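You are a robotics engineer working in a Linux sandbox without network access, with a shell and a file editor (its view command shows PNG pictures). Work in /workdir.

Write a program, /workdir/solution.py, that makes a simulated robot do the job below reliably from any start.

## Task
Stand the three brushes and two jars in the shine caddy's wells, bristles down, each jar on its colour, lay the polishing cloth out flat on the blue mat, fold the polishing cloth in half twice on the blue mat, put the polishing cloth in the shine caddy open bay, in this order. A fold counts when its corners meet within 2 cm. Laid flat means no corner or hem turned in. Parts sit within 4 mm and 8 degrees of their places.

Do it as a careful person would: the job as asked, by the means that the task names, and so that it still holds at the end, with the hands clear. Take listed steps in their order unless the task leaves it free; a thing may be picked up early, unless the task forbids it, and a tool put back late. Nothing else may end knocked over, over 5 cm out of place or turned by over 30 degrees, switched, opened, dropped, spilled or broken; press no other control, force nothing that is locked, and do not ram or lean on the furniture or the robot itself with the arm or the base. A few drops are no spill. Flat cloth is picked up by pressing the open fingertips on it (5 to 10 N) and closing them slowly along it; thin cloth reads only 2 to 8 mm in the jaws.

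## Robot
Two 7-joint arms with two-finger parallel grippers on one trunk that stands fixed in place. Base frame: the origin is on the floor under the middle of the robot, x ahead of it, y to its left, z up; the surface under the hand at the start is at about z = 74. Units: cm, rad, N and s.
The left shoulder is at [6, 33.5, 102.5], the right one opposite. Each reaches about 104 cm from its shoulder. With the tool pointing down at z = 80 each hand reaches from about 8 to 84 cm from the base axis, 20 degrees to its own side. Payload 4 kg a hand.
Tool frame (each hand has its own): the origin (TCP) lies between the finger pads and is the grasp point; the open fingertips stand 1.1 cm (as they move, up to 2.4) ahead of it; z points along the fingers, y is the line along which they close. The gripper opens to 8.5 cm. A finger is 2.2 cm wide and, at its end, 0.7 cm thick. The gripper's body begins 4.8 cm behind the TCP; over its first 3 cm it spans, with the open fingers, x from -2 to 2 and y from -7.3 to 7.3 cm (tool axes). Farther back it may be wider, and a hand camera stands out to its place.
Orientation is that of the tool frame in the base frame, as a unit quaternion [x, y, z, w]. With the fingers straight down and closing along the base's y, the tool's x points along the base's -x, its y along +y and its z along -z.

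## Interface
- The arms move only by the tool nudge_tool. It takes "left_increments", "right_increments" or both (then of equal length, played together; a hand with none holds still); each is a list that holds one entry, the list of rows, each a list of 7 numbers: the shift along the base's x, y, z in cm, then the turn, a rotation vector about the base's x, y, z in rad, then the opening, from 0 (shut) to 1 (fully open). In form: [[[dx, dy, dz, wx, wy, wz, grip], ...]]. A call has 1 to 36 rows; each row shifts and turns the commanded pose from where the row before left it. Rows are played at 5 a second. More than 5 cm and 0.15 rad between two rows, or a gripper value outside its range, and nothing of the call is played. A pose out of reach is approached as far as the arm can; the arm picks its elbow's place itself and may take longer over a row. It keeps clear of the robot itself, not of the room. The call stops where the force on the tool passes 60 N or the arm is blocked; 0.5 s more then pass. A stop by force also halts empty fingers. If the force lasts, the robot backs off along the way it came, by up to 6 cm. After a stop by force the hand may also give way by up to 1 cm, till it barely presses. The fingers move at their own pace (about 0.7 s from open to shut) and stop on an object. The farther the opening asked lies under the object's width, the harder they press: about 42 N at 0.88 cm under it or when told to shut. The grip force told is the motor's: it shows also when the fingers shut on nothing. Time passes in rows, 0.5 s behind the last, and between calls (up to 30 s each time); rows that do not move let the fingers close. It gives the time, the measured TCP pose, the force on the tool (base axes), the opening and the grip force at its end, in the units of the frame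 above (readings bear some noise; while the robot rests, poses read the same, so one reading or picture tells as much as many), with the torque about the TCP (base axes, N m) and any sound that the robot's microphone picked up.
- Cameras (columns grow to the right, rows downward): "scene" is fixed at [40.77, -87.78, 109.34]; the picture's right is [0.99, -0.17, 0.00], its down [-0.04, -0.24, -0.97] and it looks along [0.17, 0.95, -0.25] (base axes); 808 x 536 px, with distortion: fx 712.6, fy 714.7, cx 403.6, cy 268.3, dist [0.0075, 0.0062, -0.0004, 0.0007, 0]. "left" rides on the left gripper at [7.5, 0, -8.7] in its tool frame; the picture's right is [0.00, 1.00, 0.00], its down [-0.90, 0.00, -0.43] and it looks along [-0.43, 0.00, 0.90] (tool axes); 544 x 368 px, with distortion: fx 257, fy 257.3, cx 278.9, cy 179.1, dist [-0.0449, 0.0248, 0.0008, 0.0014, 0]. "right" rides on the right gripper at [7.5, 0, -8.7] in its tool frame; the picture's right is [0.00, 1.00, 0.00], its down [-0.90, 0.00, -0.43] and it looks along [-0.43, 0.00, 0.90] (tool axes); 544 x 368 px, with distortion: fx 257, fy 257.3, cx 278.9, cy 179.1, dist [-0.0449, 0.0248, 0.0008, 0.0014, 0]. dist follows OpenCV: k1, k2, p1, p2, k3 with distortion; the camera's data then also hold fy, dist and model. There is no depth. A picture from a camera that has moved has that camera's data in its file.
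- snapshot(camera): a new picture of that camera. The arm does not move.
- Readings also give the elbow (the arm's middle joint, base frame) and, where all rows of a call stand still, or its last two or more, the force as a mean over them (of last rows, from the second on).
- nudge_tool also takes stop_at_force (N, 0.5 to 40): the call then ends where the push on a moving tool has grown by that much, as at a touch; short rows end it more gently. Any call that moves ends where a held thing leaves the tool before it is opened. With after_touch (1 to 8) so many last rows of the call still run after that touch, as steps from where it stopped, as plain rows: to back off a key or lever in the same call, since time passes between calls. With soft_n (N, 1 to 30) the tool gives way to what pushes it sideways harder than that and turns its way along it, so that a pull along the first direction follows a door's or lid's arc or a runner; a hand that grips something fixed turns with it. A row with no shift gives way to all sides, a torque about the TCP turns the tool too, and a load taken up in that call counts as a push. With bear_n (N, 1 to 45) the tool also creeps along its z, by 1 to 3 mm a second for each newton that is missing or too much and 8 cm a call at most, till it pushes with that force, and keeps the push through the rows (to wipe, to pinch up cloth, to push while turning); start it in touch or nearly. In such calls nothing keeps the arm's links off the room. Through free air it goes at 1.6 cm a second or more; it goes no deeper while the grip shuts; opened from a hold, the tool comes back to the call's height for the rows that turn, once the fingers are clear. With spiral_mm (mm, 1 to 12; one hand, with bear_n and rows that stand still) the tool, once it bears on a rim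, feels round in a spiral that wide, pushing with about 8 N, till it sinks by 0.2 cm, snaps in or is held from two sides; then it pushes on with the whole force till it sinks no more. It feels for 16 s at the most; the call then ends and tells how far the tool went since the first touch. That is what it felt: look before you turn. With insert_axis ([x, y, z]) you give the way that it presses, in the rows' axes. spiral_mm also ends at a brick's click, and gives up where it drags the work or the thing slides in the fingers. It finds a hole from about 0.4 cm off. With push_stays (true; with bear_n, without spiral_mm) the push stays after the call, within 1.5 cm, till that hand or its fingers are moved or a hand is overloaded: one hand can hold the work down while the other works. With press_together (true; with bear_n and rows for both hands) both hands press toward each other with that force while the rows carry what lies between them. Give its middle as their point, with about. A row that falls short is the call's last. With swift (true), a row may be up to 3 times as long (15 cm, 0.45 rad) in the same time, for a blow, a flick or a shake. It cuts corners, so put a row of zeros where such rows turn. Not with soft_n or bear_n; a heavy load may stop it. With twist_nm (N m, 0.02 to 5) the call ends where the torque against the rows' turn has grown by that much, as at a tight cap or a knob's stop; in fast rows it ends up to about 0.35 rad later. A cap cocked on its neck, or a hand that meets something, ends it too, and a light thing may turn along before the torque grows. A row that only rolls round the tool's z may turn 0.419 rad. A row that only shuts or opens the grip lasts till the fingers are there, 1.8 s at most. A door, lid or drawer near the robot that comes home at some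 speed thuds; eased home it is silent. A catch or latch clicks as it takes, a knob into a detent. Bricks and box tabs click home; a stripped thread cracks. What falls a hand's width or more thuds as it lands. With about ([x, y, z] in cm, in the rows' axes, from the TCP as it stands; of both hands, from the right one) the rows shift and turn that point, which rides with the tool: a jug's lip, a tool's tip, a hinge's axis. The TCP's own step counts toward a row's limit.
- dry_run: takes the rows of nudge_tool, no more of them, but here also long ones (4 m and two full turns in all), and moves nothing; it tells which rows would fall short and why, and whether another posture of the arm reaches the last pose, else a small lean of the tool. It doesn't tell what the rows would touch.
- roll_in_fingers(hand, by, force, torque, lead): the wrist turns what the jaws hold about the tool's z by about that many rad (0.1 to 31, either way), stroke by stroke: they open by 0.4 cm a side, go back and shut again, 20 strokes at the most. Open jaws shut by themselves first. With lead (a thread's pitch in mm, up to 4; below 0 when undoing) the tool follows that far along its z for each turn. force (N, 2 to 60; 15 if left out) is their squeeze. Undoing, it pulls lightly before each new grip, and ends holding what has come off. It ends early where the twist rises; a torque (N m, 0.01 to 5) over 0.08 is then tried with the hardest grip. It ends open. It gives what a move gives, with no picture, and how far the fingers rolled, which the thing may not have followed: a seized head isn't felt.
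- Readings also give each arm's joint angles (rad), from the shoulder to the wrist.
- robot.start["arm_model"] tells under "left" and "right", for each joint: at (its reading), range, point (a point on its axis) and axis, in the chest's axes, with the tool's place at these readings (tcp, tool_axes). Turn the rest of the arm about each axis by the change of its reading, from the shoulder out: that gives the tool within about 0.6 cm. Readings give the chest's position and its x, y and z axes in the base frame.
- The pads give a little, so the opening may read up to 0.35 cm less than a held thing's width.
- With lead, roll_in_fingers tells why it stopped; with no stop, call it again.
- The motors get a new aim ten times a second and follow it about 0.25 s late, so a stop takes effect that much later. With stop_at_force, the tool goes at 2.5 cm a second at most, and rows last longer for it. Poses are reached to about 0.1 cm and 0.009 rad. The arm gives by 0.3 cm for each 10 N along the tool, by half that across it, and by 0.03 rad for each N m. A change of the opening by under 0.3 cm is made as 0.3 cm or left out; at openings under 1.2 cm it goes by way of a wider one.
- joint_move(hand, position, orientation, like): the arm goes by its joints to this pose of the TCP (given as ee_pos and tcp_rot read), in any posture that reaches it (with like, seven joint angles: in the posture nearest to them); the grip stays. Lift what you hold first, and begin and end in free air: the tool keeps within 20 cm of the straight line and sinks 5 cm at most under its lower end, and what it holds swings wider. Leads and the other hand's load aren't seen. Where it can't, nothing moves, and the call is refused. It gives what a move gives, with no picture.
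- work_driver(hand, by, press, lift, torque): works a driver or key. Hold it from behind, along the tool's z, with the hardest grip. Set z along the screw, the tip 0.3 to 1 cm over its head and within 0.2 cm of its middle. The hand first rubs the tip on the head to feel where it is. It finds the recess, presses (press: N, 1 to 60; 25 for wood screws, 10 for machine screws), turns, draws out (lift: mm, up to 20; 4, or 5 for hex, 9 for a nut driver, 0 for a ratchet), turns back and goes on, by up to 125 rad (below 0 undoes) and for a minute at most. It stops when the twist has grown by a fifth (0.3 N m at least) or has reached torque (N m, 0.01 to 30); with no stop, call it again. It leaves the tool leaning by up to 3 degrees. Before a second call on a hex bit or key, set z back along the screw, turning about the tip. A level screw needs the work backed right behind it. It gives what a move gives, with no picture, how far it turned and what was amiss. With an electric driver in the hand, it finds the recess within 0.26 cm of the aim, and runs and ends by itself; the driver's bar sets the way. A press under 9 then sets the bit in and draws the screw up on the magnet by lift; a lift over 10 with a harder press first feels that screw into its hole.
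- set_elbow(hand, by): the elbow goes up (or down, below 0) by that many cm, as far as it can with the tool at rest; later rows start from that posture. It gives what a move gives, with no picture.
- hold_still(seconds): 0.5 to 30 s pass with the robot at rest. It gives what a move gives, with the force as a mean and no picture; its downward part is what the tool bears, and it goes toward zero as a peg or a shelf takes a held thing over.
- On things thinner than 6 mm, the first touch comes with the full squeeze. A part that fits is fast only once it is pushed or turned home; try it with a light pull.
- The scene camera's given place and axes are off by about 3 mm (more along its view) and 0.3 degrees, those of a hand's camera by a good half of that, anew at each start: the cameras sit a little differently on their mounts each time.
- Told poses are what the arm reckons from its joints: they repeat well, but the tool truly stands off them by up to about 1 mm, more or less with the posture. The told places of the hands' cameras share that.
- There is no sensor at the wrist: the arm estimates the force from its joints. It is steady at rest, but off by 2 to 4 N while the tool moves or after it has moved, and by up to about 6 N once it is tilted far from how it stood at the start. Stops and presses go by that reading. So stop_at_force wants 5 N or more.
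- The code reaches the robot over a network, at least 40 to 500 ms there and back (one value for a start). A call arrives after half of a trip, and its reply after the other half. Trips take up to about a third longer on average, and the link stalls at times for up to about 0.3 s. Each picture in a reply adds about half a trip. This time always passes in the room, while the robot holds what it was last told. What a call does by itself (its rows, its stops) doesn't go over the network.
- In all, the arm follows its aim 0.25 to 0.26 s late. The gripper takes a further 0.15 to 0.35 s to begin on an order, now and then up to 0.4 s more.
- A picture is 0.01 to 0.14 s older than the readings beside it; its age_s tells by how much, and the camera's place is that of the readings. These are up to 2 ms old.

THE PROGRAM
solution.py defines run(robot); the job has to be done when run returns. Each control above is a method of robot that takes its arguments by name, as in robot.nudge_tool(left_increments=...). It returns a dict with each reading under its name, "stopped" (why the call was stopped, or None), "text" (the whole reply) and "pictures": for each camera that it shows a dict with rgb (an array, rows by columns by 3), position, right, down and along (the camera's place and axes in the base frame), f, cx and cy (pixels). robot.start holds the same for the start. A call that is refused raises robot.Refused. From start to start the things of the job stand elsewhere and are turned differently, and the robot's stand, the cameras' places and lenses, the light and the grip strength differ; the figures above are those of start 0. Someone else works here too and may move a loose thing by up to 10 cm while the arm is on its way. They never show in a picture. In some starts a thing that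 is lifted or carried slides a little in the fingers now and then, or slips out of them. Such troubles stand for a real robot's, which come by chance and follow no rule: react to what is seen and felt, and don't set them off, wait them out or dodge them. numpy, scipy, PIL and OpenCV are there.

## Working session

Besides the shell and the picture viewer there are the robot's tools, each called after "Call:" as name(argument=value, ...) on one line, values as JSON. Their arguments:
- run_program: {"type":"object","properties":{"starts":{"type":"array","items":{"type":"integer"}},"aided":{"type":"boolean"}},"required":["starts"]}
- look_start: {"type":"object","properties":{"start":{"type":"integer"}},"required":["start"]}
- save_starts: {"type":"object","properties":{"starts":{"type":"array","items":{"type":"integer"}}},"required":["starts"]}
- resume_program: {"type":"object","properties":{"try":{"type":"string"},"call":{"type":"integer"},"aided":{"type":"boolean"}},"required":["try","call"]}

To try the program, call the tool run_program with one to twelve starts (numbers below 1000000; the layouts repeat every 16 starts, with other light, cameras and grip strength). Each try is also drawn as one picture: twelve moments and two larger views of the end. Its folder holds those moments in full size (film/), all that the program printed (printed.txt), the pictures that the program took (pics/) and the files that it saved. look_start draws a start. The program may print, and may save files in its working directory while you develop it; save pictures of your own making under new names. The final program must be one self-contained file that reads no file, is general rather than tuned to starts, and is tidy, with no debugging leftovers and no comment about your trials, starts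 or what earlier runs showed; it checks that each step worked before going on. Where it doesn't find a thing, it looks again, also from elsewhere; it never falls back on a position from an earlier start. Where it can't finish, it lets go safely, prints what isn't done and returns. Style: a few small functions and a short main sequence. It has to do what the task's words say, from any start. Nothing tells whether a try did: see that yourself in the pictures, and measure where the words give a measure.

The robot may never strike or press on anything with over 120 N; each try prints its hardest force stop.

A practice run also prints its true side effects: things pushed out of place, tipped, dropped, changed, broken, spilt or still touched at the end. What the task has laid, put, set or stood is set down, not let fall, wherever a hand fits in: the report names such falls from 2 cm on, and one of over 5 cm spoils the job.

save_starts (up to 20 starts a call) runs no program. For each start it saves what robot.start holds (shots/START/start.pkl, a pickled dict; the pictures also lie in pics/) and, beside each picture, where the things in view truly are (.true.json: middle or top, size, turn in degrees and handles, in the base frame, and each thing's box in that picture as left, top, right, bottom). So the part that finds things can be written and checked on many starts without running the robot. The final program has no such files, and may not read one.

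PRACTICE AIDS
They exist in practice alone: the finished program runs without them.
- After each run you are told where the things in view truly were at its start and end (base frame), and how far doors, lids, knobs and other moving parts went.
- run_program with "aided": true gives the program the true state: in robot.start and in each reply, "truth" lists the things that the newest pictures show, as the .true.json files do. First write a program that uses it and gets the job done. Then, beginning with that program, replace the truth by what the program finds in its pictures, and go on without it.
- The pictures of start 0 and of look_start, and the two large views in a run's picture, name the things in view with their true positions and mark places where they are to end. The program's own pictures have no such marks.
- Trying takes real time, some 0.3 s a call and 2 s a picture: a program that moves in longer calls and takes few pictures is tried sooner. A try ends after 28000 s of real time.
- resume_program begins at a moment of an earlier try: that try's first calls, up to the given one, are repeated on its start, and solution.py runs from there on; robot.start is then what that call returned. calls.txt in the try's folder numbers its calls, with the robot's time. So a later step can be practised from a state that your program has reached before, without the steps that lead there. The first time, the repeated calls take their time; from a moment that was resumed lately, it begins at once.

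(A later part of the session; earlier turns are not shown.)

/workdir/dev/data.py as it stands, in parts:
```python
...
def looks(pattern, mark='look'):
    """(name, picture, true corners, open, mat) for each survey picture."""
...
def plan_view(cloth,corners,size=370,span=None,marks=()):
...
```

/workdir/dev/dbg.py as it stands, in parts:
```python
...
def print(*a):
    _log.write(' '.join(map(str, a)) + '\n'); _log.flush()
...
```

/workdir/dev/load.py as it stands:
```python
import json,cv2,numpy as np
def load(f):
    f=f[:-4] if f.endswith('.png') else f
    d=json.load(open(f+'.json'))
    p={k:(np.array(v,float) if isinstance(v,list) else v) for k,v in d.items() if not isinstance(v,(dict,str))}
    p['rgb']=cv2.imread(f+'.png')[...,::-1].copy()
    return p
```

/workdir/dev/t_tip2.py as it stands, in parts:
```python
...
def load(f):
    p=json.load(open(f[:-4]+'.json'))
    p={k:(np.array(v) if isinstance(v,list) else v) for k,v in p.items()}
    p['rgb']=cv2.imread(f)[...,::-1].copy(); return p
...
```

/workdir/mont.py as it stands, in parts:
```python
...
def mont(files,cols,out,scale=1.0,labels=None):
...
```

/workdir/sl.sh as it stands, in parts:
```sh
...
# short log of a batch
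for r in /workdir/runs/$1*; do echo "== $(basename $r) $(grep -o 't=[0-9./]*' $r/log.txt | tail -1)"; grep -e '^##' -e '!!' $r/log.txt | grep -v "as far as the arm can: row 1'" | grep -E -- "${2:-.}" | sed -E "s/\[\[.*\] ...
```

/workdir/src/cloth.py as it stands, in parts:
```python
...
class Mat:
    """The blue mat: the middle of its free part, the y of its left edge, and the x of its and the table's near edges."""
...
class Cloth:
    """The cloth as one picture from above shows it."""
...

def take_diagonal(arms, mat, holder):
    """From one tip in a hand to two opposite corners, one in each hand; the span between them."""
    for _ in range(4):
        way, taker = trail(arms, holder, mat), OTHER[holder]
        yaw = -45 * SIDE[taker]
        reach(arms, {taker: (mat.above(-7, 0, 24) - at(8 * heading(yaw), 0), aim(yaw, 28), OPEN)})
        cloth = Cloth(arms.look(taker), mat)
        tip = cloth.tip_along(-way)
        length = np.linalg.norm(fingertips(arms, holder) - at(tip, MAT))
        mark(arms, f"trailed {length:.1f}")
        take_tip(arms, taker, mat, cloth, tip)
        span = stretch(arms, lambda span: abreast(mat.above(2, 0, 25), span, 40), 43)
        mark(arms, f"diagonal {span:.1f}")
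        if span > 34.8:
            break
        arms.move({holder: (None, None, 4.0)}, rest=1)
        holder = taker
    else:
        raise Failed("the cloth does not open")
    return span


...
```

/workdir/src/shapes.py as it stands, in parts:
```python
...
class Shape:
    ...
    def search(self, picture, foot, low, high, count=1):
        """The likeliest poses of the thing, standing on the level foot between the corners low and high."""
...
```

```bash
cd /workdir && grep -h 'seated? shine' runs/10[37]_start*/log.txt | cut -c1-80 | sort -k9 | awk '{print}' | sed 's/## seated? shine brush//' | tr '\n' ';'; echo; grep -h -A3 'held.*' runs/107_start*/log.txt | grep -E 'held' | grep -v '\] 0 err' | grep -v '\] 1.0 err' | cut -c1-110; python3 - <<'E'
import re,glob,numpy as np,ast
for f in sorted(glob.glob('/workdir/runs/107_start*/log.txt')):
    top=None
    for l in open(f):
        m=re.match(r'## meet (\w+) .*?(\[\[.*\]\])',l)
        if not m: continue
        c=np.array(ast.literal_eval(m.group(2)))
        if m.group(1)=='down2':
            top=[0,1] if c[:2,2].mean()>c[2:,2].mean() else [2,3]; bot=[i for i in range(4) if i not in top]
        if m.group(1) in('rest','bay') and top:
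            print(f[-15:-8],m.group(1),'top-bot',(c[top].mean(0)-c[bot].mean(0)).round(1),'in top',(c[top[0]]-c[top[1]]).round(1),'in bot',(c[bot[0]]-c[bot[1]]).round(1))
E
```

```text
 [ 0.02 -0.03  0.   -0.49] 0.88; [-0.12 -0.1   0.    0.19] 0.69; [-0.01 -0.1   0.   -0.24] 0.78; [-0.29 -0.1   0.    0.69] 0.78; [-0.06 -0.01  0.    0.48] 0.81; [-0.06 -0.1   0.    0.11] 0.81; [-0.09 -0.07  0.    0.48] 0.83; [-0.11 -0.02  0.    0.31] 0.83; [-0.15 -0.09  0.   -0.68] 0.83; [-0.21 -0.09  0.    0.86] 0.83; [-0.22 -0.16  0.    0.35] 0.83; [-0.35 -0.15  0.    0.38] 0.83; [-0.04 -0.12  0.    0.34] 0.84; [-0.13 -0.04  0.    0.66] 0.84; [-0.24  0.1   0.    0.11] 0.84; [-0.11 -0.13  0.    0.27] 0.86; [-0.16 -0.07  0.   -0.04] 0.86; [-0.09  0.06  0.    0.08] 0.88; [-0.3  -0.14  0.    0.63] 0.88; [-0.07  0.05  0.   -0.17] 0.89; [-0.22 -0.12  0.   -0.07] 0.89; [-0.02  0.    0.    0.08] 0.91; [-0.03 -0.08  0.    0.47] 0.91; [-0.01 -0.11  0.    0.23] 0.97; [-0.18 -0.04  0.   -0.7 ] 0.47;
## held [ 72.33 -28.26  77.83   0.25] 0.89 err [ 0.13 -0.06 -0.07] yaw 0.2 tilt 0 caddy 0.55 err [ 0.08 -0.06 
   !! ['stopped in row 1 (right hand): the held thing left the tool; the commanded pose is now the measured on
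## held [ 71.82 -28.28  78.47  -0.  ] 0.92 err [-0.28 -0.08  0.47] yaw -0.0 tilt 0 caddy 0.58 err [-0.25  0.01
## held [ 71.95 -33.25  78.29   0.45] 0.83 err [-0.15 -0.05  0.19] yaw 0.5 tilt 0 caddy 0.59 err [-0.16 -0.01 
## held [ 68.55 -24.66  77.73   0.65] 0.88 err [ 0.05 -0.06 -0.27] yaw -0.3 tilt 0 caddy 0.59 err [-0.06 -0.04
## held [ 68.62 -24.6   77.49  -6.69] 0.67 err [ 0.42 -0.   -0.81] yaw 0.3 tilt 1 caddy 0.54 err [ 0.18  0.1  
## held [ 69.11 -26.42  78.73   4.4 ] 0.89 err [-0.39 -0.12  0.33] yaw 0.4 tilt 1 caddy 0.57 err [-0.36 -0.07 
## held [ 72.1  -33.22  77.81   0.07] 0.83 err [ 0.   -0.02 -0.19] yaw 0.1 tilt 0 caddy 0.56 err [-0.03 -0.05 
   !! ['stopped in row 1 (left hand): the held thing left the tool; the commanded pose is now the measured one
## held [ 72.54 -23.33  76.04   0.88] 0.59 err [-0.16 -0.03  1.44] yaw 1.9 tilt 19 caddy 0.55 err [ 0.27 -0.05
   !! ['stopped in row 7 (right hand): the held thing left the tool; the commanded pose is now the measured on
## held [ 72.37 -23.23  77.95   0.24] 0.94 err [ 0.27  0.07 -0.15] yaw 0.2 tilt 0 caddy 0.56 err [0.14 0.02 0.
## held [ 72.44 -33.08  78.26   0.15] 0.89 err [0.34 0.12 0.06] yaw 0.1 tilt 0 caddy 0.59 err [0.25 0.15 0.24]
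   !! ['stopped in row 1 (right hand): the held thing left the tool; the commanded pose is now the measured on
## held [ 71.95 -33.08  78.05   0.46] 0.91 err [-0.05  0.02  0.05] yaw 0.5 tilt 0 caddy 0.53 err [-0.15  0.06 
   !! ['stopped in row 1 (left hand): the held thing left the tool; the commanded pose is now the measured one
## held [ 72.35 -33.29  77.39  -0.46] 0.73 err [ 0.35  0.01 -0.71] yaw -0.5 tilt 0 caddy 0.56 err [ 0.08 -0.04
   !! ['stopped in row 1 (left hand): the held thing left the tool; the commanded pose is now the measured one
   !! ['stopped in row 16 (left hand): the held thing left the tool; the commanded pose is now the measured on
start44 rest top-bot [-0.4  0.5  1. ] in top [0.  0.6 1. ] in bot [0.2 0.1 0.2]
start44 bay top-bot [-0.1  0.2  0.8] in top [-0.6  0.7  1. ] in bot [ 0.3 -0.1  0.3]
start45 rest top-bot [-0.5  0.8  1.2] in top [0.3 0.1 0.6] in bot [ 0.3 -0.3 -0.2]
start45 bay top-bot [-0.7  0.6  0.4] in top [-0.2  0.2  0.7] in bot [ 1.  -0.5  0.1]
start47 rest top-bot [-1.3  2.1  1.3] in top [ 1.1 -0.1 -0.6] in bot [-0.9 -0.8  0.4]
start47 bay top-bot [-1.6  1.8 -0.2] in top [ 1.2 -0.1  0.4] in bot [-1.2 -0.6  0.1]
start48 rest top-bot [-0.5  0.4  1. ] in top [-0.6 -0.3  0. ] in bot [-0.4  0.1  0. ]
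start48 bay top-bot [-0.5  0.3  0.2] in top [-0.5 -0.2 -0.6] in bot [-0.7  0.4 -0.2]
start49 rest top-bot [-0.4  0.3  0.9] in top [ 0.  -0.6 -0.1] in bot [-0.2  0.  -0.2]
start49 bay top-bot [ 0.  -0.   0.4] in top [ 0.2 -0.6  0. ] in bot [-1.   0.3 -0.6]
start50 rest top-bot [-0.4  2.1  1. ] in top [-0.8 -1.4  0. ] in bot [-0.3 -0.2  0.2]
start50 bay top-bot [5.6 1.9 0.1] in top [-2.9 -3.3  0. ] in bot [-0.7 -1.1  0.3]
start50 rest top-bot [-0.3  0.   1. ] in top [-0.4 -0.6  0.4] in bot [-0.8 -1.5  0.8]
start50 bay top-bot [ 0.  -0.5  0.6] in top [-0.4 -0.6 -0.2] in bot [-1.6 -1.2 -0.1]
start51 rest top-bot [-0.2 -0.2  0.5] in top [-0.7  0.5  0.1] in bot [-0.4  0.4  0.1]
start51 bay top-bot [ 0.5 -0.2  0.6] in top [-0.9  0.2 -0.3] in bot [-0.9  0.5 -0.5]
start52 rest top-bot [-0.3  0.1  0.9] in top [ 0.2 -0.1  0.8] in bot [ 0.6 -0.5 -0.5]
start52 bay top-bot [ 0.  -0.2  0.4] in top [-0.4 -0.1  0.4] in bot [ 1.1 -0.3  0.1]
start54 rest top-bot [-0.8  0.9  1.8] in top [-0.2 -0.4 -0.1] in bot [-0.8  0.6  0.7]
start54 bay top-bot [-1.5  0.6  0.6] in top [ 0.  -0.5 -0.4] in bot [-1.5  0.6 -0.2]
start55 rest top-bot [0.2 1.1 1.2] in top [-1.1 -0.4  0.2] in bot [-0.5  0.2  0.3]
start55 bay top-bot [-0.5  1.   0.9] in top [-1.  -0.6 -1.1] in bot [-0.9  0.2 -0.5]
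```

```bash
cd /workdir && cat dev/lk2.py | head -40; for s in 53 50 44 47 55; do echo "== $s"; grep -E '^(## (STEP|trailed|diagonal|edge|hanging|flat|doubts|look)|Trying)' runs/107_start$s/log.txt | sed -E "s/\[\[.*\]\]//; s/top [0-9.]+ //; s/^## //; s/edges.*//; s/\{\}//; s/'//g; s/ +/ /g; s/: \(/:/g; s/\)//g; s/open /o/; s/flat\? \[[^]]*\]/F/; s/trailed/tr/; s/diagonal/dg/" | uniq | tr '\n' ';' | cut -c1-2600; echo; done
```

```text
"""python3 dev/lk2.py run 'step regex' cols size [starts]: plan views of the looks that precede the matching STEP lines."""
exec(open('/workdir/dev/data.py').read())
exec(''.join(open('src/'+n+'.py').read() for n in 'motion vision shapes parts cloth'.split()))
import re
cols=int(sys.argv[3]); S=int(sys.argv[4]); only=sys.argv[5].split(',') if len(sys.argv)>5 else None
ims=[];names=[]
for R in sorted(glob.glob('runs/'+sys.argv[1]+'*')):
    s=R.split('start')[-1]
    if only and s not in only: continue
    steps=[l.split()[2] for l in open(R+'/log.txt') if l.startswith('## STEP')]+['']*9
    L=[x for x in looks(R[5:]) if x[0].split()[0].endswith('s'+s)]
    for (n,p,c,o,mat),st in zip(L,steps):
        if re.fullmatch(sys.argv[2],st):
            ims.append(plan_view(Cloth(p,Mat(*mat,52.3,48.75)),c,S)); names.append(n[3:]+f' {o} {st}')
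mont(ims,cols,'v/a.png',1.0,names)
== 53
STEP parts done;look o0.27 ;F [16.6 15.1 16.8 13.4] [2.7 0.2 2.7 1.8] 1.1 -1.5 224;doubts 10.3 11.5 14.9 [];STEP None;tr 23.7;dg 29.0;tr 36.2;dg 42.8;Trying again: the cloth is not in sight.;look o0.37 ;F [25.1 7.9 34.4 11.2] [0.7 0.1 2.9 1.7] 1.8 1.9 243;doubts 12.9 8.1 4.0 [];STEP right;hanging 28.9;look o0.51 ;F [29.8 18.9 37.1 8.1] [2.3 0.4 2.4 1. ] 1.7 1.1 422;doubts 5.8 3.7 3.5 [];STEP right;hanging 28.8;look o0.52 ;F [26.7 16.6 37.8 12.9] [4.4 0.6 0.9 1.9] 2.9 1.0 434;doubts 6.8 6.3 4.3 [right];STEP None;tr 29.5;dg 33.0;tr 27.5;dg 31.2;tr 24.7;dg 31.0;tr 28.3;dg 36.1;edge 21.7;look o0.6 ;F [16.7 22.7 31.5 20.7] [1.4 0.1 3.4 0.8] 2.0 -2.2 501;doubts 7.1 9.0 5.4 [];STEP None;tr 36.8;dg 36.2;edge 18.6;look o0.59 ;F [25.8 22.9 32.6 22.8] [0.8 7.9 1.1 0.8] 7.1 -1.2 499;doubts 7.8 5.4 1.8 [];STEP right;hanging 28.6;look o0.93 ;STEP pat;F [31.5 24.6 32.3 25.3] [0.5 1.1 0.3 0.5] 0.5 -1.0 793;look o0.97 ;F [31.6 25.7 32.5 25.7] [0.2 1. 0.7 0.2] 0.6 0.2 818;STEP pat;F [31.6 25.7 32.5 25.7] [0.2 1. 0.7 0.2] 0.6 0.2 818;look o0.98 ;F [31.7 25.7 32.3 25.9] [0.4 1.2 0.6 0.3] 0.6 1.3 821;doubts 1.9 2.5 1.0 [];STEP right;hanging 28.7;look o0.97 ;STEP pat;F [32.4 24.6 32. 26.2] [0.5 1. 0.3 0.4] 0.5 -1.8 815;look o0.97 ;F [31.1 25.6 33.2 26. ] [0.4 0.9 1.1 0.3] 0.6 1.5 819;doubts 2.3 2.5 1.2 [right];STEP near;hanging 19.3;look o0.94 ;STEP pat;F [30.1 25.8 31.5 25.9] [0.3 1. 0.7 0.2] 0.3 -1.7 794;look o0.96 ;F [31.2 25.9 31.5 25.7] [0.2 1.3 0.5 0.2] 0.7 0.5 812;STEP pat;F [31.2 25.9 31.5 25.7] [0.2 1.3 0.5 0.2] 0.7 0.5 812;look o0.96 ;F [31.3 25.8 31.8 26. ] [0.4 1.5 0.5 0.3] 0.6 4.9 817;doubts 3.0 3.6 0.9 [near];STEP None;tr 37.6;dg 38.0;edge 18.7;look o0.53 ;F [27.9 10.5 32.9 20.6] [1. 0.9 1.2 1.6] 0.8 -1.3 448;doubts 10.8 4.5 1.9 [];STEP right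;hanging 28.7;

== 50
STEP parts done;look o0.26 ;F [15.8 13.6 14.4 16.4] [0.2 1. 2. 1.8] 1.6 -0.5 221;doubts 12.5 13.2 15.7 [];STEP None;tr 25.0;dg 34.2;tr 33.8;dg 37.6;edge 18.1;look o0.45 ;F [29.6 44.7 25.8 10.4] [ 0.1 18. 0.6 0.1] 12.9 11.8 377;doubts 8.6 7.8 4.8 [];STEP None;tr 29.6;dg 36.7;edge 16.7;look o0.52 ;F [ 8.4 30.8 31.3 18.5] [0.7 1.9 1.3 0.4] 6.3 1.2 432;doubts 8.7 7.7 2.7 [];STEP right;hanging 28.7;look o0.84 ;F [32.3 19.8 28.6 26.4] [1.1 1.2 0.1 0.7] 0.3 -2.3 693;doubts 5.9 2.6 2.4 [];STEP right;hanging 28.9;look o0.83 ;F [32.4 20. 28.4 26.3] [1.2 1.3 0.1 0.5] 0.3 -2.0 694;doubts 6.3 2.7 2.2 [right];STEP left;hanging 28.4;look o0.97 ;STEP pat;F [33. 25.3 32.2 25.4] [0.9 0.1 0.4 0.9] 0.1 -0.3 823;look o0.98 ;F [33.1 25.3 32.2 25.5] [0.2 0.1 0.1 0.3] 0.1 0.4 829;STEP flat;STEP fold_across;STEP fold_sideways;Trying again: the cloths corners do not meet.;look o0.27 ;F [17. 14. 17.8 11.6] [0.3 0.2 2.3 0.1] 0.2 7.2 218;doubts 8.6 9.3 10.2 [];STEP None;tr 17.2;dg 11.9;Trying again: the cloth is not in sight.;look o0.18 ;F [ 5.5 18.6 13.6 17.2] [0.3 0.9 1.5 1.2] 1.8 -1.0 146;doubts 6.7 18.0 13.0 [];STEP None;tr 24.7;dg 36.8;edge 13.3;look o0.37 ;F [24.6 5.2 40.8 24.8] [0.1 0.7 3.2 9.5] 5.0 5.6 310;doubts 13.1 7.6 2.8 [];STEP right;hanging 29.0;look o0.36 ;F [26.2 11. 42.6 27.1] [ 0.4 0.3 7.8 11.3] 6.4 5.7 291;doubts 11.7 6.9 3.2 [right];STEP None;tr 32.9;dg 31.8;tr 28.1;dg 33.5;tr 32.7;dg 33.5;tr 24.8;dg 31.7;Trying again: the cloth does not open.;look o0.33 ;F [38.4 7.7 26.3 18.6] [3.7 7.7 1.6 0. ] 6.4 -0.6 270;doubts 11.3 8.6 6.5 [];STEP None;tr 30.9;dg 34.4;tr 29.7;dg 34.5;tr 29.6;dg 35.8;edge 19.1;look o0.65 ;F [26.7 19.4 27.7 21.3] [0.1 2. 0.6 0.8] 0.8 1.6 552;doubts 5.8 6.3 5.5 [];STEP None;tr 31.1;dg 35.5;edge 18.9;look o0.85 ;F [29.9 25.2 29.5 24.2] [1.6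 0.9 0.6 1. ] 0.5 -0.7 724;doubts 2.1 2.9 4.0 [];STEP near;hanging 20.5;look o0.92 ;STEP pat;F [30.8 25.6 30.6 25.2] [0. 0.6 0.4 1.9] 0.4 -2.3 776;look o0.92 ;F [32.4 22.2 33. 26.3] [0.6 0.3 0.1 1.7] 0.6 0.9 781;doubts 3.5 1.3 1.8 [];STEP left;hanging 28.7;look o0.93 ;STEP pat;F [32.5 24.8 32. 24.4] [1.4 0.3 0.1 0. ] 0.4 -1.1 788;look o0.96 ;F [32.8 25.2 31.9 25.4] [1.4 0.3 0.3 0.4] 0.4 -1.5 812;STEP pat;F [32.8 25.2 31.9 25.4] [1.4 0.3 0.3 0.4] 0.4 -1.5 812;look o0.96 ;F [33.1 25.3 31.8 25.2] [1.2 0.4 0.1 0. ] 0.3 -0.3 815;doubts 1.0 1.6 1.4 [left];STEP near;hanging 20.8;look o0.96 ;STEP pat;F [33. 25.7 31. 25.4] [1.4 0.6 0.1 0.4] 0.2 -1.8 813;look o0.98 ;F [32.7 25.7 32.8 25.3] [1.2 0.3 0.5 0.2] 0.2 0.8 833;STEP pat;F [32.7 25.7 32.8 25.3] [1.2 0.3 0.5 0.2] 0.2 0.8 833;look o0.99 ;F [32.7 25.6 32.8 25.7] [1

== 44
STEP parts done;look o0.27 ;F [15.9 15.2 13.9 17.4] [0.3 2.1 0.7 3.1] 1.5 -1.5 219;doubts 12.8 11.3 13.5 [];STEP None;tr 30.2;dg 35.2;edge 17.2;look o0.74 ;F [29.4 26. 28.4 19.8] [0.6 3.5 1.4 0.3] 0.8 1.2 635;doubts 5.5 7.0 4.5 [];STEP None;tr 30.7;dg 34.8;edge 19.1;look o0.89 ;F [29.8 23.9 32.8 23.7] [0.4 0.1 0.3 0. ] 0.8 1.3 738;doubts 1.6 2.3 1.3 [];STEP right;hanging 28.8;look o0.97 ;STEP pat;F [32. 25.6 32.4 24.4] [0.1 0.2 0.1 0.4] 0.1 -1.5 803;look o1.0 ;F [32.4 25. 32.8 25.5] [0.1 0.1 0. 0.3] 0.2 -2.0 825;STEP flat;Trying again: the cloths far hem did not come to lie at the tables edge.;Trying again: the hands cannot get there.;look o0.51 ;F [16.3 24.8 14.9 26.7] [0.1 1.4 1.7 0.6] 0.8 5.2 394;doubts 3.8 10.4 10.9 [];STEP None;tr 25.1;dg 23.5;tr 21.8;dg 23.6;tr 21.2;dg 26.9;tr 26.0;dg 27.2;Trying again: the cloth does not open.;look o0.25 ;F [15.5 12.2 23.7 11.8] [0.4 0.3 1.7 1.8] 1.2 -6.2 216;doubts 10.9 13.0 9.3 [];STEP None;tr 30.4;dg 36.1;edge 18.7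;look o0.57 ;F [35.4 37.5 20.7 0.7] [0. 4.7 0.1 0.6] 5.8 1.0 475;doubts 5.2 2.0 9.5 [];STEP left;hanging 28.6;look o0.79 ;F [32.6 18.2 28.4 26.3] [1.4 1.3 0.2 0.7] 0.5 -0.1 661;doubts 8.5 1.8 3.1 [];STEP left;hanging 28.6;look o0.94 ;F [32.3 23.5 32. 25.2] [0.5 0.2 0.2 0.7] 0.1 -1.6 780;doubts 1.6 1.3 2.2 [];STEP left;hanging 28.7;look o0.95 ;STEP pat;F [32.4 24.7 32.5 24.4] [0.5 0.4 0.7 0.2] 0.2 -1.5 792;look o0.96 ;F [31.7 25.1 32.2 25.5] [0.8 0.6 0.9 0. ] 0.2 -2.2 801;STEP flat;STEP fold_across;STEP fold_sideways;Trying again: the cloths corners do not meet.;look o0.28 ;F [17.7 12. 16.8 14.2] [0.3 1.1 2.8 2.7] 1.7 7.4 203;doubts 10.5 9.7 11.2 [];STEP None;tr 16.4;dg 15.3;tr 31.0;dg 36.0;edge 18.5;look o0.53 ;F [ 31.9 147.8 116.6 29.7] [ 0.9 0.8 123.9 7.3] 102.7 113.9 445;doubts 8.0 1.8 5.9 [];STEP left;hanging 28.6;look o0.93 ;STEP pat;F [31.6 24.2 31.6 25.4] [0.7 1.2 0. 0.3] 0.2 -2.5 782;look o0.98 ;F [32.2 24.7 32.7 25.2] [0.4 0.3 0.1 0.2] 0.1 -2.0 810;STEP pat;F [32.2 24.7 32.7 25.2] [0.4 0.3 0.1 0.2] 0.1 -2.0 810;look o0.99 ;F [31.7 25. 33.1 25.5] [0.4 0.1 0.2 0.2] 0.1 -0.8 818;STEP flat;STEP fold_across;STEP fold_sideways;STEP done;

== 47
STEP parts done;look o0.27 ;F [12.8 13.1 21.1 17.1] [0.3 0.1 5.4 3.3] 3.1 -0.2 218;doubts 10.7 12.7 15.5 [];STEP None;tr 20.8;dg 20.3;tr 27.7;dg 32.4;tr 31.4;dg 33.5;tr 27.2;dg 32.5;Trying again: the cloth does not open.;look o0.25 ;F [18.5 13.3 25.3 10.3] [4.2 0.7 2.2 1.3] 3.9 -4.8 208;doubts 10.6 12.3 8.9 [];STEP None;tr 21.7;dg 22.6;tr 24.0;dg 25.1;tr 30.6;dg 38.0;edge 17.1;look o0.78 ;F [29.4 25.4 29.4 19.6] [0.3 0.6 2.7 0.3] 0.5 -1.1 651;doubts 3.9 3.7 5.7 [];STEP left;Trying again: the hands cannot get there.;look o0.78 ;F [29.4 25.5 29.4 19.6] [0.3 0.7 2.8 0.3] 0.5 -1.0 651;doubts 3.9 3.8 5.8 [left];STEP near;hanging 17.9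;look o0.95 ;STEP pat;F [33. 25.2 30.8 24.9] [1. 0.6 1. 0. ] 0.4 -1.5 789;look o0.99 ;F [32.2 25.7 32.2 25.5] [0.9 0.3 1.2 0.2] 0.4 -0.6 813;STEP pat;F [32.2 25.7 32.2 25.5] [0.9 0.3 1.2 0.2] 0.4 -0.6 813;look o0.99 ;F [32. 25.7 32.7 25.1] [0.8 0.2 0.8 0.1] 0.3 -1.0 816;STEP flat;STEP fold_across;STEP fold_sideways;STEP done;

== 55
STEP parts done;look o0.27 ;F [16. 17.4 13.9 16.6] [0.9 4.6 0.9 2.1] 2.4 1.8 220;doubts 10.2 13.7 13.8 [];STEP None;tr 29.0;dg 31.2;tr 27.9;dg 32.9;tr 28.2;dg 28.0;tr 24.9;dg 29.4;Trying again: the cloth does not open.;look o0.36 ;F [23.5 13.9 24.9 12.3] [1.9 0.2 0.8 2.6] 0.9 -0.3 298;doubts 7.3 7.3 7.6 [];STEP None;tr 27.6;dg 37.9;edge 20.4;look o0.61 ;F [27.6 19.4 24.7 20.9] [0.8 0.8 1.7 0.1] 1.1 0.7 513;doubts 5.1 6.3 7.6 [];STEP None;tr 27.6;dg 28.6;tr 24.8;dg 27.5;tr 28.4;dg 34.1;tr 32.6;Trying again: the cloth slipped out of the fingers.;look o0.31 ;F [31.9 17.9 14.1 12. ] [0.2 3.5 0.1 2.7] 1.9 2.5 265;doubts 10.1 6.6 11.1 [];STEP None;tr 33.7;dg 35.2;edge 18.2;look o0.91 ;STEP pat;F [33.1 25.5 30.8 23.8] [1.5 0.2 1.8 1.9] 0.3 0.8 770;look o0.96 ;F [32.4 25.2 31.9 25. ] [0.4 0.1 0.8 0.2] 0.2 0.4 804;STEP flat;STEP fold_across;STEP fold_sideways;STEP done;
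```

```bash
cd /workdir && python3 dev/lk2.py 107 '.' 6 300 53 && cp v/a.png v/b.png
```

```text
Traceback (most recent call last):
  File "/workdir/dev/lk2.py", line 15, in <module>
    mont(ims,cols,'v/a.png',1.0,names)
    ~~~~^^^^^^^^^^^^^^^^^^^^^^^^^^^^^^
  File "/workdir/mont.py", line 5, in mont
    h=max(i.shape[0] for i in ims);w=max(i.shape[1] for i in ims)
ValueError: max() iterable argument is empty
```

```bash
cd /workdir && ls runs/107_start53 runs/107_start53/pics | head -20; ls runs/107_start53/pics | wc -l; cat dev/data.py | head -50; cat mont.py; grep -n -B1 -A0 -E '^## look' runs/107_start53/log.txt | cut -c1-200 | head -40
```

```text
runs/107_start53:
calls.txt
film
film.png
log.txt
pics
printed.txt
solution.py

runs/107_start53/pics:
000_left.json
000_left.png
000_right.json
000_right.png
000_scene.json
000_scene.png
005_left.json
005_left.png
008_left.json
008_left.png
208
import sys,glob,os,re,ast,cv2,numpy as np
sys.path[:0]=['.','dev']
from load import *; from mont import *
def looks(pattern, mark='look'):
    """(name, picture, true corners, open, mat) for each survey picture."""
    out=[]
    for R in sorted(glob.glob('runs/'+pattern+'*')):
        files=sorted([x for x in glob.glob(R+'/pics/*.png') if '000_' not in x],key=lambda x:int(os.path.basename(x).split('_')[0]))
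        lines=open(R+'/log.txt').read().split('\n'); snaps=[]; mat=None
        off=len(files)-sum('] snap ' in x for x in lines)
        for l in lines:
            m=re.match(r'\[(\d+)\] snap (\w+)',l)
            if m: snaps.append(m.group(2))
            m=re.match(r'## mat \[\s*(\S+)\s+(\S+)\s*\] (\S+)',l)
            if m: mat=([float(m.group(1)),float(m.group(2))],float(m.group(3)))
            if l.startswith('## '+mark) and '[[' in l:
                k=len(snaps)-1
                while snaps[k]=='scene': k-=1
                f=files[k+off]
                out.append((R[5:8]+'s'+R.split('start')[-1]+' '+os.path.basename(f)[:3],load(f),np.array(ast.literal_eval(re.search(r'\[\[.*\]\]',l).group(0))),float(re.search(r'open (\S+)',l).group(1)),mat))
    return out
def plan_view(cloth,corners,size=370,span=None,marks=()):
    P=cloth.plan; c=(cloth.outline.min(0)+cloth.outline.max(0))/2; span=span or np.ptp(cloth.outline,axis=0).max()+4
    k=size/span
    px=lambda p:(int(size/2-(p[1]-c[1])*k),int(size/2-(p[0]-c[0])*k))
    u,v=np.meshgrid(np.arange(size),np.arange(size))
    X=(c[0]-(v-size/2)/k-P.low[0])/P.cell; Y=(c[1]-(u-size/2)/k-P.low[1])/P.cell
    im=cv2.remap(P.rgb[...,::-1].copy(),X.astype(np.float32),Y.astype(np.float32),cv2.INTER_CUBIC)
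    for i,p in enumerate(corners):
        cv2.circle(im,px(p),3,(0,0,255),-1); cv2.putText(im,f'{p[2]-74.1:.1f}',(px(p)[0]+4,px(p)[1]+12),0,0.35,(0,0,255),1)
    for p,t in marks:
        cv2.circle(im,px(p),6,(0,255,255),1); cv2.putText(im,t,(px(p)[0]-10,px(p)[1]-8),0,0.4,(255,255,255),1)
    return im
import sys,cv2,numpy as np
def mont(files,cols,out,scale=1.0,labels=None):
    ims=[cv2.imread(f) if isinstance(f,str) else f for f in files]
    ims=[cv2.resize(i,None,fx=scale,fy=scale,interpolation=cv2.INTER_AREA if scale<1 else cv2.INTER_CUBIC) for i in ims]
    h=max(i.shape[0] for i in ims);w=max(i.shape[1] for i in ims)
    rows=(len(ims)+cols-1)//cols
    M=np.zeros((rows*h,cols*w,3),np.uint8)
    for k,i in enumerate(ims):
        r,c=divmod(k,cols);M[r*h:r*h+i.shape[0],c*w:c*w+i.shape[1]]=i
        if labels: cv2.putText(M,str(labels[k]),(c*w+4,r*h+16),0,0.55,(0,255,255),2)
    cv2.imwrite(out,M)
142-[94] snap scene
143:## look {} [[69.9, 6.0, 74.2], [72.1, -4.4, 74.2], [86.4, 5.6, 74.2], [83.3, 9.1, 75.0]] open 0.27 top 80.1 edges [10.6 17.4  4.7 13.8]
--
217-[145] snap scene
218:## look {} [[54.7, 21.1, 74.2], [73.9, 24.0, 74.1], [77.4, 12.1, 75.0], [68.9, 28.9, 78.0]] open 0.37 top 78.5 edges [19.4 12.4 19.1 16.6]
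--
258-[172] snap scene
259:## look {} [[51.8, -3.4, 74.4], [81.6, 3.2, 74.2], [89.0, -1.4, 74.2], [58.9, 9.1, 74.2]] open 0.51 top 76.9 edges [30.5  8.7 31.9 14.4]
--
298-[198] snap scene
299:## look {} [[51.4, -3.7, 74.3], [82.3, 6.0, 74.2], [89.2, -2.5, 74.2], [59.1, 8.9, 74.2]] open 0.52 top 76.4 edges [32.4 10.9 32.2 14.8]
--
453-[306] snap scene
454:## look {} [[85.5, -9.0, 75.0], [57.4, 4.7, 74.2], [68.4, 18.8, 74.8], [85.9, 13.8, 74.2]] open 0.6 top 78.4 edges [31.3 17.9 18.2 22.8]
--
525-[355] snap scene
526:## look {} [[54.5, -2.1, 74.9], [85.2, -7.7, 75.8], [86.6, 14.1, 75.1], [65.4, 0.9, 76.3]] open 0.59 top 77.1 edges [31.2 21.9 25.  11.4]
--
566-[382] snap scene
567:## look {} [[54.1, -7.4, 74.2], [85.8, -9.0, 75.5], [88.3, 14.7, 74.3], [57.5, 15.9, 74.3]] open 0.93 top 75.6 edges [31.8 23.9 30.8 23.5]
--
584-[397] snap scene
585:## look {} [[52.8, -6.6, 74.2], [84.5, -8.2, 75.1], [86.1, 16.7, 74.2], [54.7, 17.7, 74.2]] open 0.97 top 75.5 edges [31.8 25.  31.4 24.4]
--
603-[412] snap scene
604:## look {} [[51.4, -6.4, 74.2], [83.4, -7.0, 75.0], [83.5, 18.0, 74.2], [52.2, 17.5, 74.2]] open 0.98 top 75.5 edges [32.  25.  31.3 23.9]
--
645-[439] snap scene
646:## look {} [[54.5, -8.9, 74.5], [85.9, -8.3, 75.3], [86.3, 16.6, 74.2], [54.9, 16.0, 75.3]] open 0.97 top 75.5 edges [31.4 24.9 31.4 24.9]
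--
663-[454] snap scene
664:## look {} [[52.1, -6.3, 74.2], [84.1, -3.7, 75.1], [81.8, 21.2, 74.2], [51.2, 17.7, 74.1]] open 0.97 top 75.5 edges [32.1 25.  30.8 24. ]
--
713-[485] snap scene
714:## look {} [[54.7, -9.2, 74.6], [85.4, -8.9, 75.2], [85.2, 16.2, 74.2], [55.7, 13.8, 74.2]] open 0.94 top 76.0 edges [30.7 25.1 29.6 23. ]
--
731-[500] snap scene
732:## look {} [[51.3, -7.1, 74.5], [83.6, -6.2, 75.1], [82.9, 18.8, 74.2], [52.8, 16.1, 74.2]] open 0.96 top 75.6 edges [32.3 25.  30.2 23.3]
--
750-[515] snap scene
```

```bash
cd /workdir && cat > dev/lk3.py <<'E'
"""python3 dev/lk3.py run cols size starts minopen: plan views of all looks."""
exec(open('/workdir/dev/data.py').read())
exec(''.join(open('src/'+n+'.py').read() for n in 'motion vision shapes parts cloth'.split()))
def looks3(R):
    lines=open(R+'/log.txt').read().split('\n'); out=[]; last=None; step=''
    for l in lines:
        m=re.match(r'\[(\d+)\] snap (left)',l)
        if m: last=int(m.group(1))
        m=re.match(r'## mat \[\s*(\S+)\s+(\S+)\s*\] (\S+)',l)
        if m: mat=([float(m.group(1)),float(m.group(2))],float(m.group(3)))
        if l.startswith('## STEP'): step=l.split()[2]
        if l.startswith('## look'):
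            c=np.array(ast.literal_eval(re.search(r'\[\[.*\]\]',l).group(0))) if '[[' in l else np.zeros((0,3))
            o=float(re.search(r'open (\S+)',l).group(1)) if '[[' in l else 1
            out.append((f"{R.split('start')[-1]} {last} {o} {step}",f'{R}/pics/{last:03d}_left.png',c,o,mat,step))
    return out
if __name__=='__main__':
    ims=[];names=[]
    for R in sorted(glob.glob('runs/'+sys.argv[1]+'*')):
        if sys.argv[4]!='all' and R.split('start')[-1] not in sys.argv[4].split(','): continue
        for n,f,c,o,mat,step in looks3(R):
            if o>=float(sys.argv[5]) and re.fullmatch(sys.argv[6] if len(sys.argv)>6 else '.*',step):
                ims.append(plan_view(Cloth(load(f),Mat(*mat,52.3,48.75)),c,int(sys.argv[3]))); names.append(n)
    mont(ims,int(sys.argv[2]),'v/a.png',1.0,names)
E
python3 dev/lk3.py 107 5 330 53 0.5
```

```text
Traceback (most recent call last):
  File "/workdir/dev/lk3.py", line 23, in <module>
    ims.append(plan_view(Cloth(load(f),Mat(*mat,52.3,48.75)),c,int(sys.argv[3]))); names.append(n)
                               ~~~~^^^
  File "/workdir/dev/load.py", line 4, in load
    d=json.load(open(f+'.json'))
                ~~~~^^^^^^^^^^^
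FileNotFoundError: [Errno 2] No such file or directory: 'runs/107_start53/pics/171_left.json'
```

View /workdir/v/a.png

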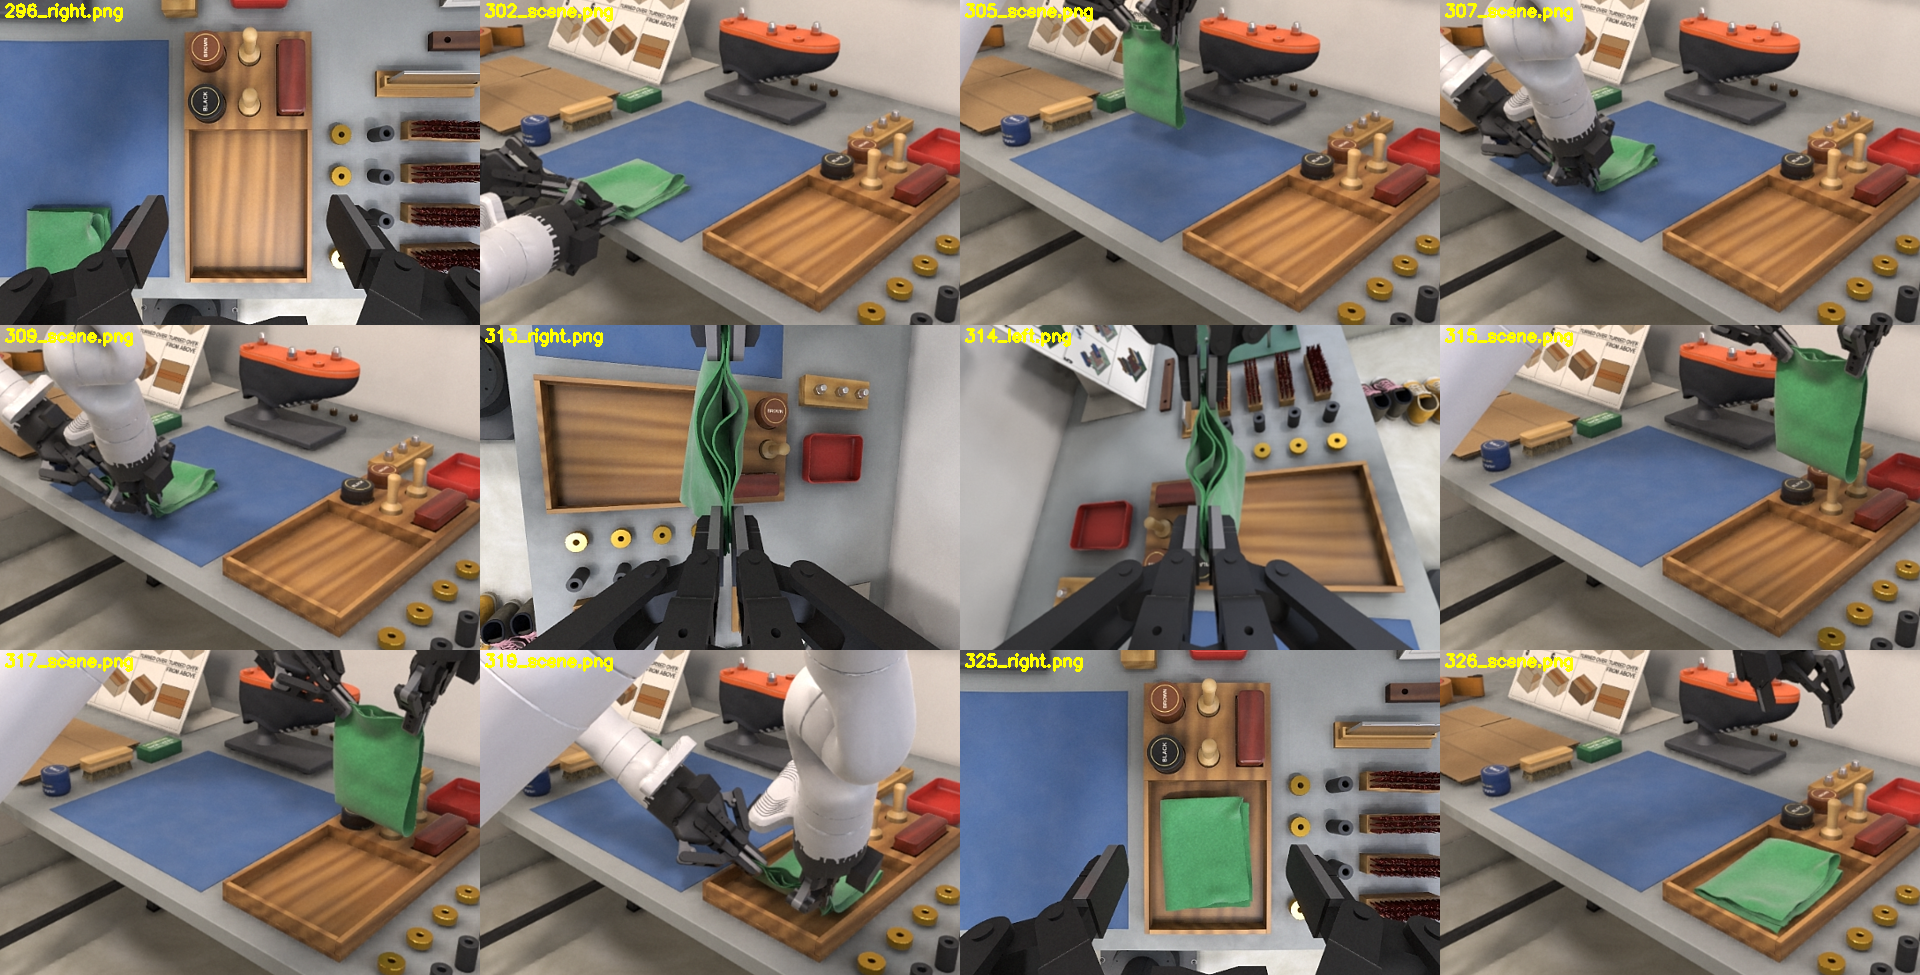

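```bash
cd /workdir && ls runs/107_start53/pics/*.png | xargs -n1 basename | sort -n | tr '\n' ' '; echo; grep -o '^\[[0-9]*\] snap [lr]' runs/107_start53/log.txt | tr '\n' ' ' | sed 's/ snap //g'; cat runs/107_start53/printed.txt | tail -5; head -12 runs/107_start53/calls.txt | cut -c1-150
```

```text
000_left.png 000_right.png 000_scene.png 005_left.png 008_left.png 009_right.png 017_right.png 019_right.png 021_right.png 024_right.png 031_right.png 039_right.png 042_right.png 050_right.png 058_right.png 060_right.png 068_right.png 075_right.png 078_right.png 085_right.png 093_right.png 095_right.png 103_right.png 110_right.png 114_left.png 117_left.png 118_scene.png 124_left.png 135_right.png 139_right.png 153_left.png 156_left.png 167_left.png 168_right.png 176_left.png 177_scene.png 182_right.png 190_left.png 206_left.png 207_scene.png 212_right.png 220_left.png 234_left.png 235_scene.png 241_left.png 249_left.png 259_right.png 262_right.png 269_right.png 283_left.png 286_left.png 299_right.png 302_right.png 315_left.png 318_left.png 328_left.png 329_right.png 333_right.png 336_right.png 351_left.png 352_scene.png 358_right.png 368_left.png 371_left.png 380_left.png 381_right.png 386_right.png 389_right.png 402_left.png 404_scene.png 409_right.png 416_left.png 431_left.png 432_scene.png 447_left.png 448_scene.png 463_left.png 464_scene.png 469_right.png 476_left.png 491_left.png 492_scene.png 507_left.png 508_scene.png 512_left.png 518_right.png 525_right.png 539_left.png 540_scene.png 555_left.png 556_scene.png 571_left.png 572_scene.png 578_right.png 587_left.png 590_left.png 599_left.png 600_right.png 604_right.png 608_right.png 621_left.png 622_scene.png 627_right.png 634_left.png 
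[4]l [6]l [7]r [13]r [15]r [17]r [19]r [25]r [31]r [33]r [39]r [45]r [47]r [53]r [59]r [61]r [67]r [73]r [75]r [81]r [87]r [90]l [93]l [100]l [109]r [112]r [124]l [127]l [136]l [137]r [144]l [150]r [157]l [171]l [177]r [184]l [197]l [204]l [211]l [220]r [223]r [230]r [242]l [245]l [257]r [260]r [272]l [275]l [284]l [285]r [289]r [292]r [305]l [312]r [321]l [324]l [333]l [334]r [338]r [341]r [354]l [360]r [367]l [381]l [396]l [411]l [417]r [424]l [438]l [453]l [458]l [464]r [471]r [484]l [499]l [514]l [521]r [530]l [533]l [542]l [543]r [547]r [550]r [563]l [569]r [576]l 1 3.6 s nudge_tool
2 6.1 s nudge_tool
3 8.1 s nudge_tool
4 8.3 s snapshot
5 11.4 s nudge_tool
6 11.7 s snapshot
7 12.1 s snapshot
8 14.7 s nudge_tool
9 17.9 s nudge_tool
10 19.8 s nudge_tool
11 22.2 s nudge_tool
12 24.5 s nudge_tool
```

```bash
cd /workdir && python3 - <<'E'
s=open('dev/lk3.py').read()
s=s.replace("out=[]; last=None; step=''","out=[]; last=None; step=''; k=-1\n    files=sorted([x for x in glob.glob(R+'/pics/*_left.png') if '000_' not in x],key=lambda x:int(os.path.basename(x).split('_')[0]))")
s=s.replace("if m: last=int(m.group(1))","if m: last=int(m.group(1)); k+=1")
s=s.replace("f'{R}/pics/{last:03d}_left.png'","files[k]")
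open('dev/lk3.py','w').write(s)
E
python3 dev/lk3.py 107 5 330 53 0.5
```

```text
(no output)
```

View /workdir/v/a.png

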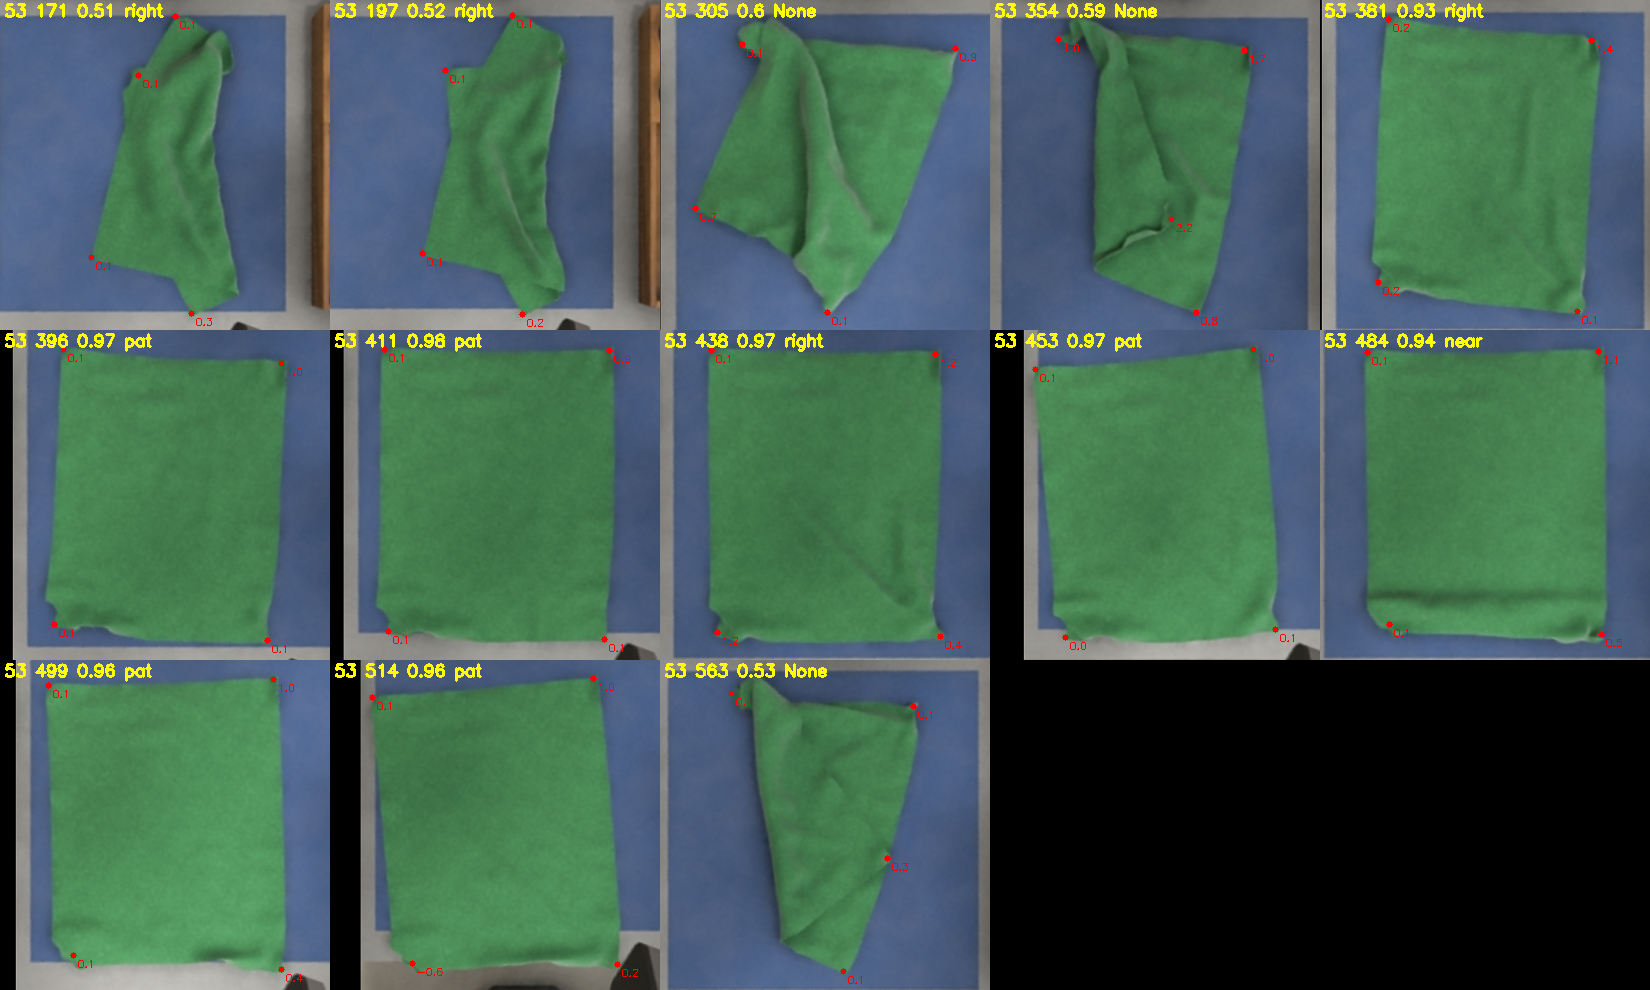

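```bash
cd /workdir && for s in 44 45 46 47 48 49 50 51 52 53 54 55; do echo -n "$s: "; grep -E '^(## (STEP None|diagonal|edge)|Trying)' runs/107_start$s/log.txt | sed -E "s/\[\[.*//; s/^## //; s/'//g; s/[{}() ]//g; s/diagonal//; s/STEPNone/|/; s/Tryingagain.*/X/; s/l:/ /; s/,r:/ /; s/r:/ /; s/,/~/g" | tr '\n' ';'; echo; done; python3 - <<'E'
import re,glob
for s in (48,49,54,45):
    t=0;out=[];last=(0,0)
    for l in open(f'/workdir/runs/107_start{s}/log.txt'):
        m=re.search(r't=([\d.]+)/(\d+)',l)
        if m: t=(float(m.group(1)),int(m.group(2)))
        if l.startswith(('## STEP','## mat ')): out.append(f"{l.split()[2][:8]}@{t[0]:.0f}/{t[1]}")
    print(s,*out)
E
```

```text
44: |;35.2;edge17.2;|;34.8;edge19.1;X;X;|;23.5;23.6;26.9;27.2;X;|;36.1;edge18.7;X;|;15.3;36.0;edge18.5;
45: |;27.5;36.5;edge17.9;
46: |;37.7;edge17.1;X;X;X;X;X;X;X;X;X;X;X;
47: |;20.3;32.4;33.5;32.5;X;|;22.6;25.1;38.0;edge17.1;X;
48: |;38.9;edge21.1;
49: |;36.5;edge19.9;
50: |;34.2;37.6;edge18.1;|;36.7;edge16.7;X;|;11.9;X;|;36.8;edge13.3;|;31.8;33.5;33.5;31.7;X;|;34.4;34.5;35.8;edge19.1;|;35.5;edge18.9;|;38.8;edge18.5;
51: |;37.2;edge18.2;
52: X;|;29.8;27.9;27.0;35.4;edge18.7;
53: |;29.0;42.8;X;|;33.0;31.2;31.0;36.1;edge21.7;|;36.2;edge18.6;|;38.0;edge18.7;
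54: |;36.3;edge19.3;
55: |;31.2;32.9;28.0;29.4;X;|;37.9;edge20.4;|;28.6;27.5;34.1;X;|;35.2;edge18.2;
48 [70.63@17/17 parts@188/381 None@195/389 left@287/650 pat@334/739 flat@409/886 fold_acr@497/1057 fold_sid@550/1161 done@615/1392
49 [70.84@18/18 parts@158/345 None@163/352 left@260/611 pat@307/703 pat@381/856 flat@456/1030 fold_acr@541/1171 fold_sid@595/1276 done@658/1478
54 [70.97@18/20 parts@152/161 None@159/170 right@284/672 pat@336/786 flat@413/1006 fold_acr@525/1322 fold_sid@581/1424 done@645/1669
45 [70.83@19/16 parts@154/327 None@162/338 left@310/750 pat@362/846 pat@437/980 pat@512/1140 flat@587/1310 fold_acr@698/1561 fold_sid@754/1661 done@822/1868
```

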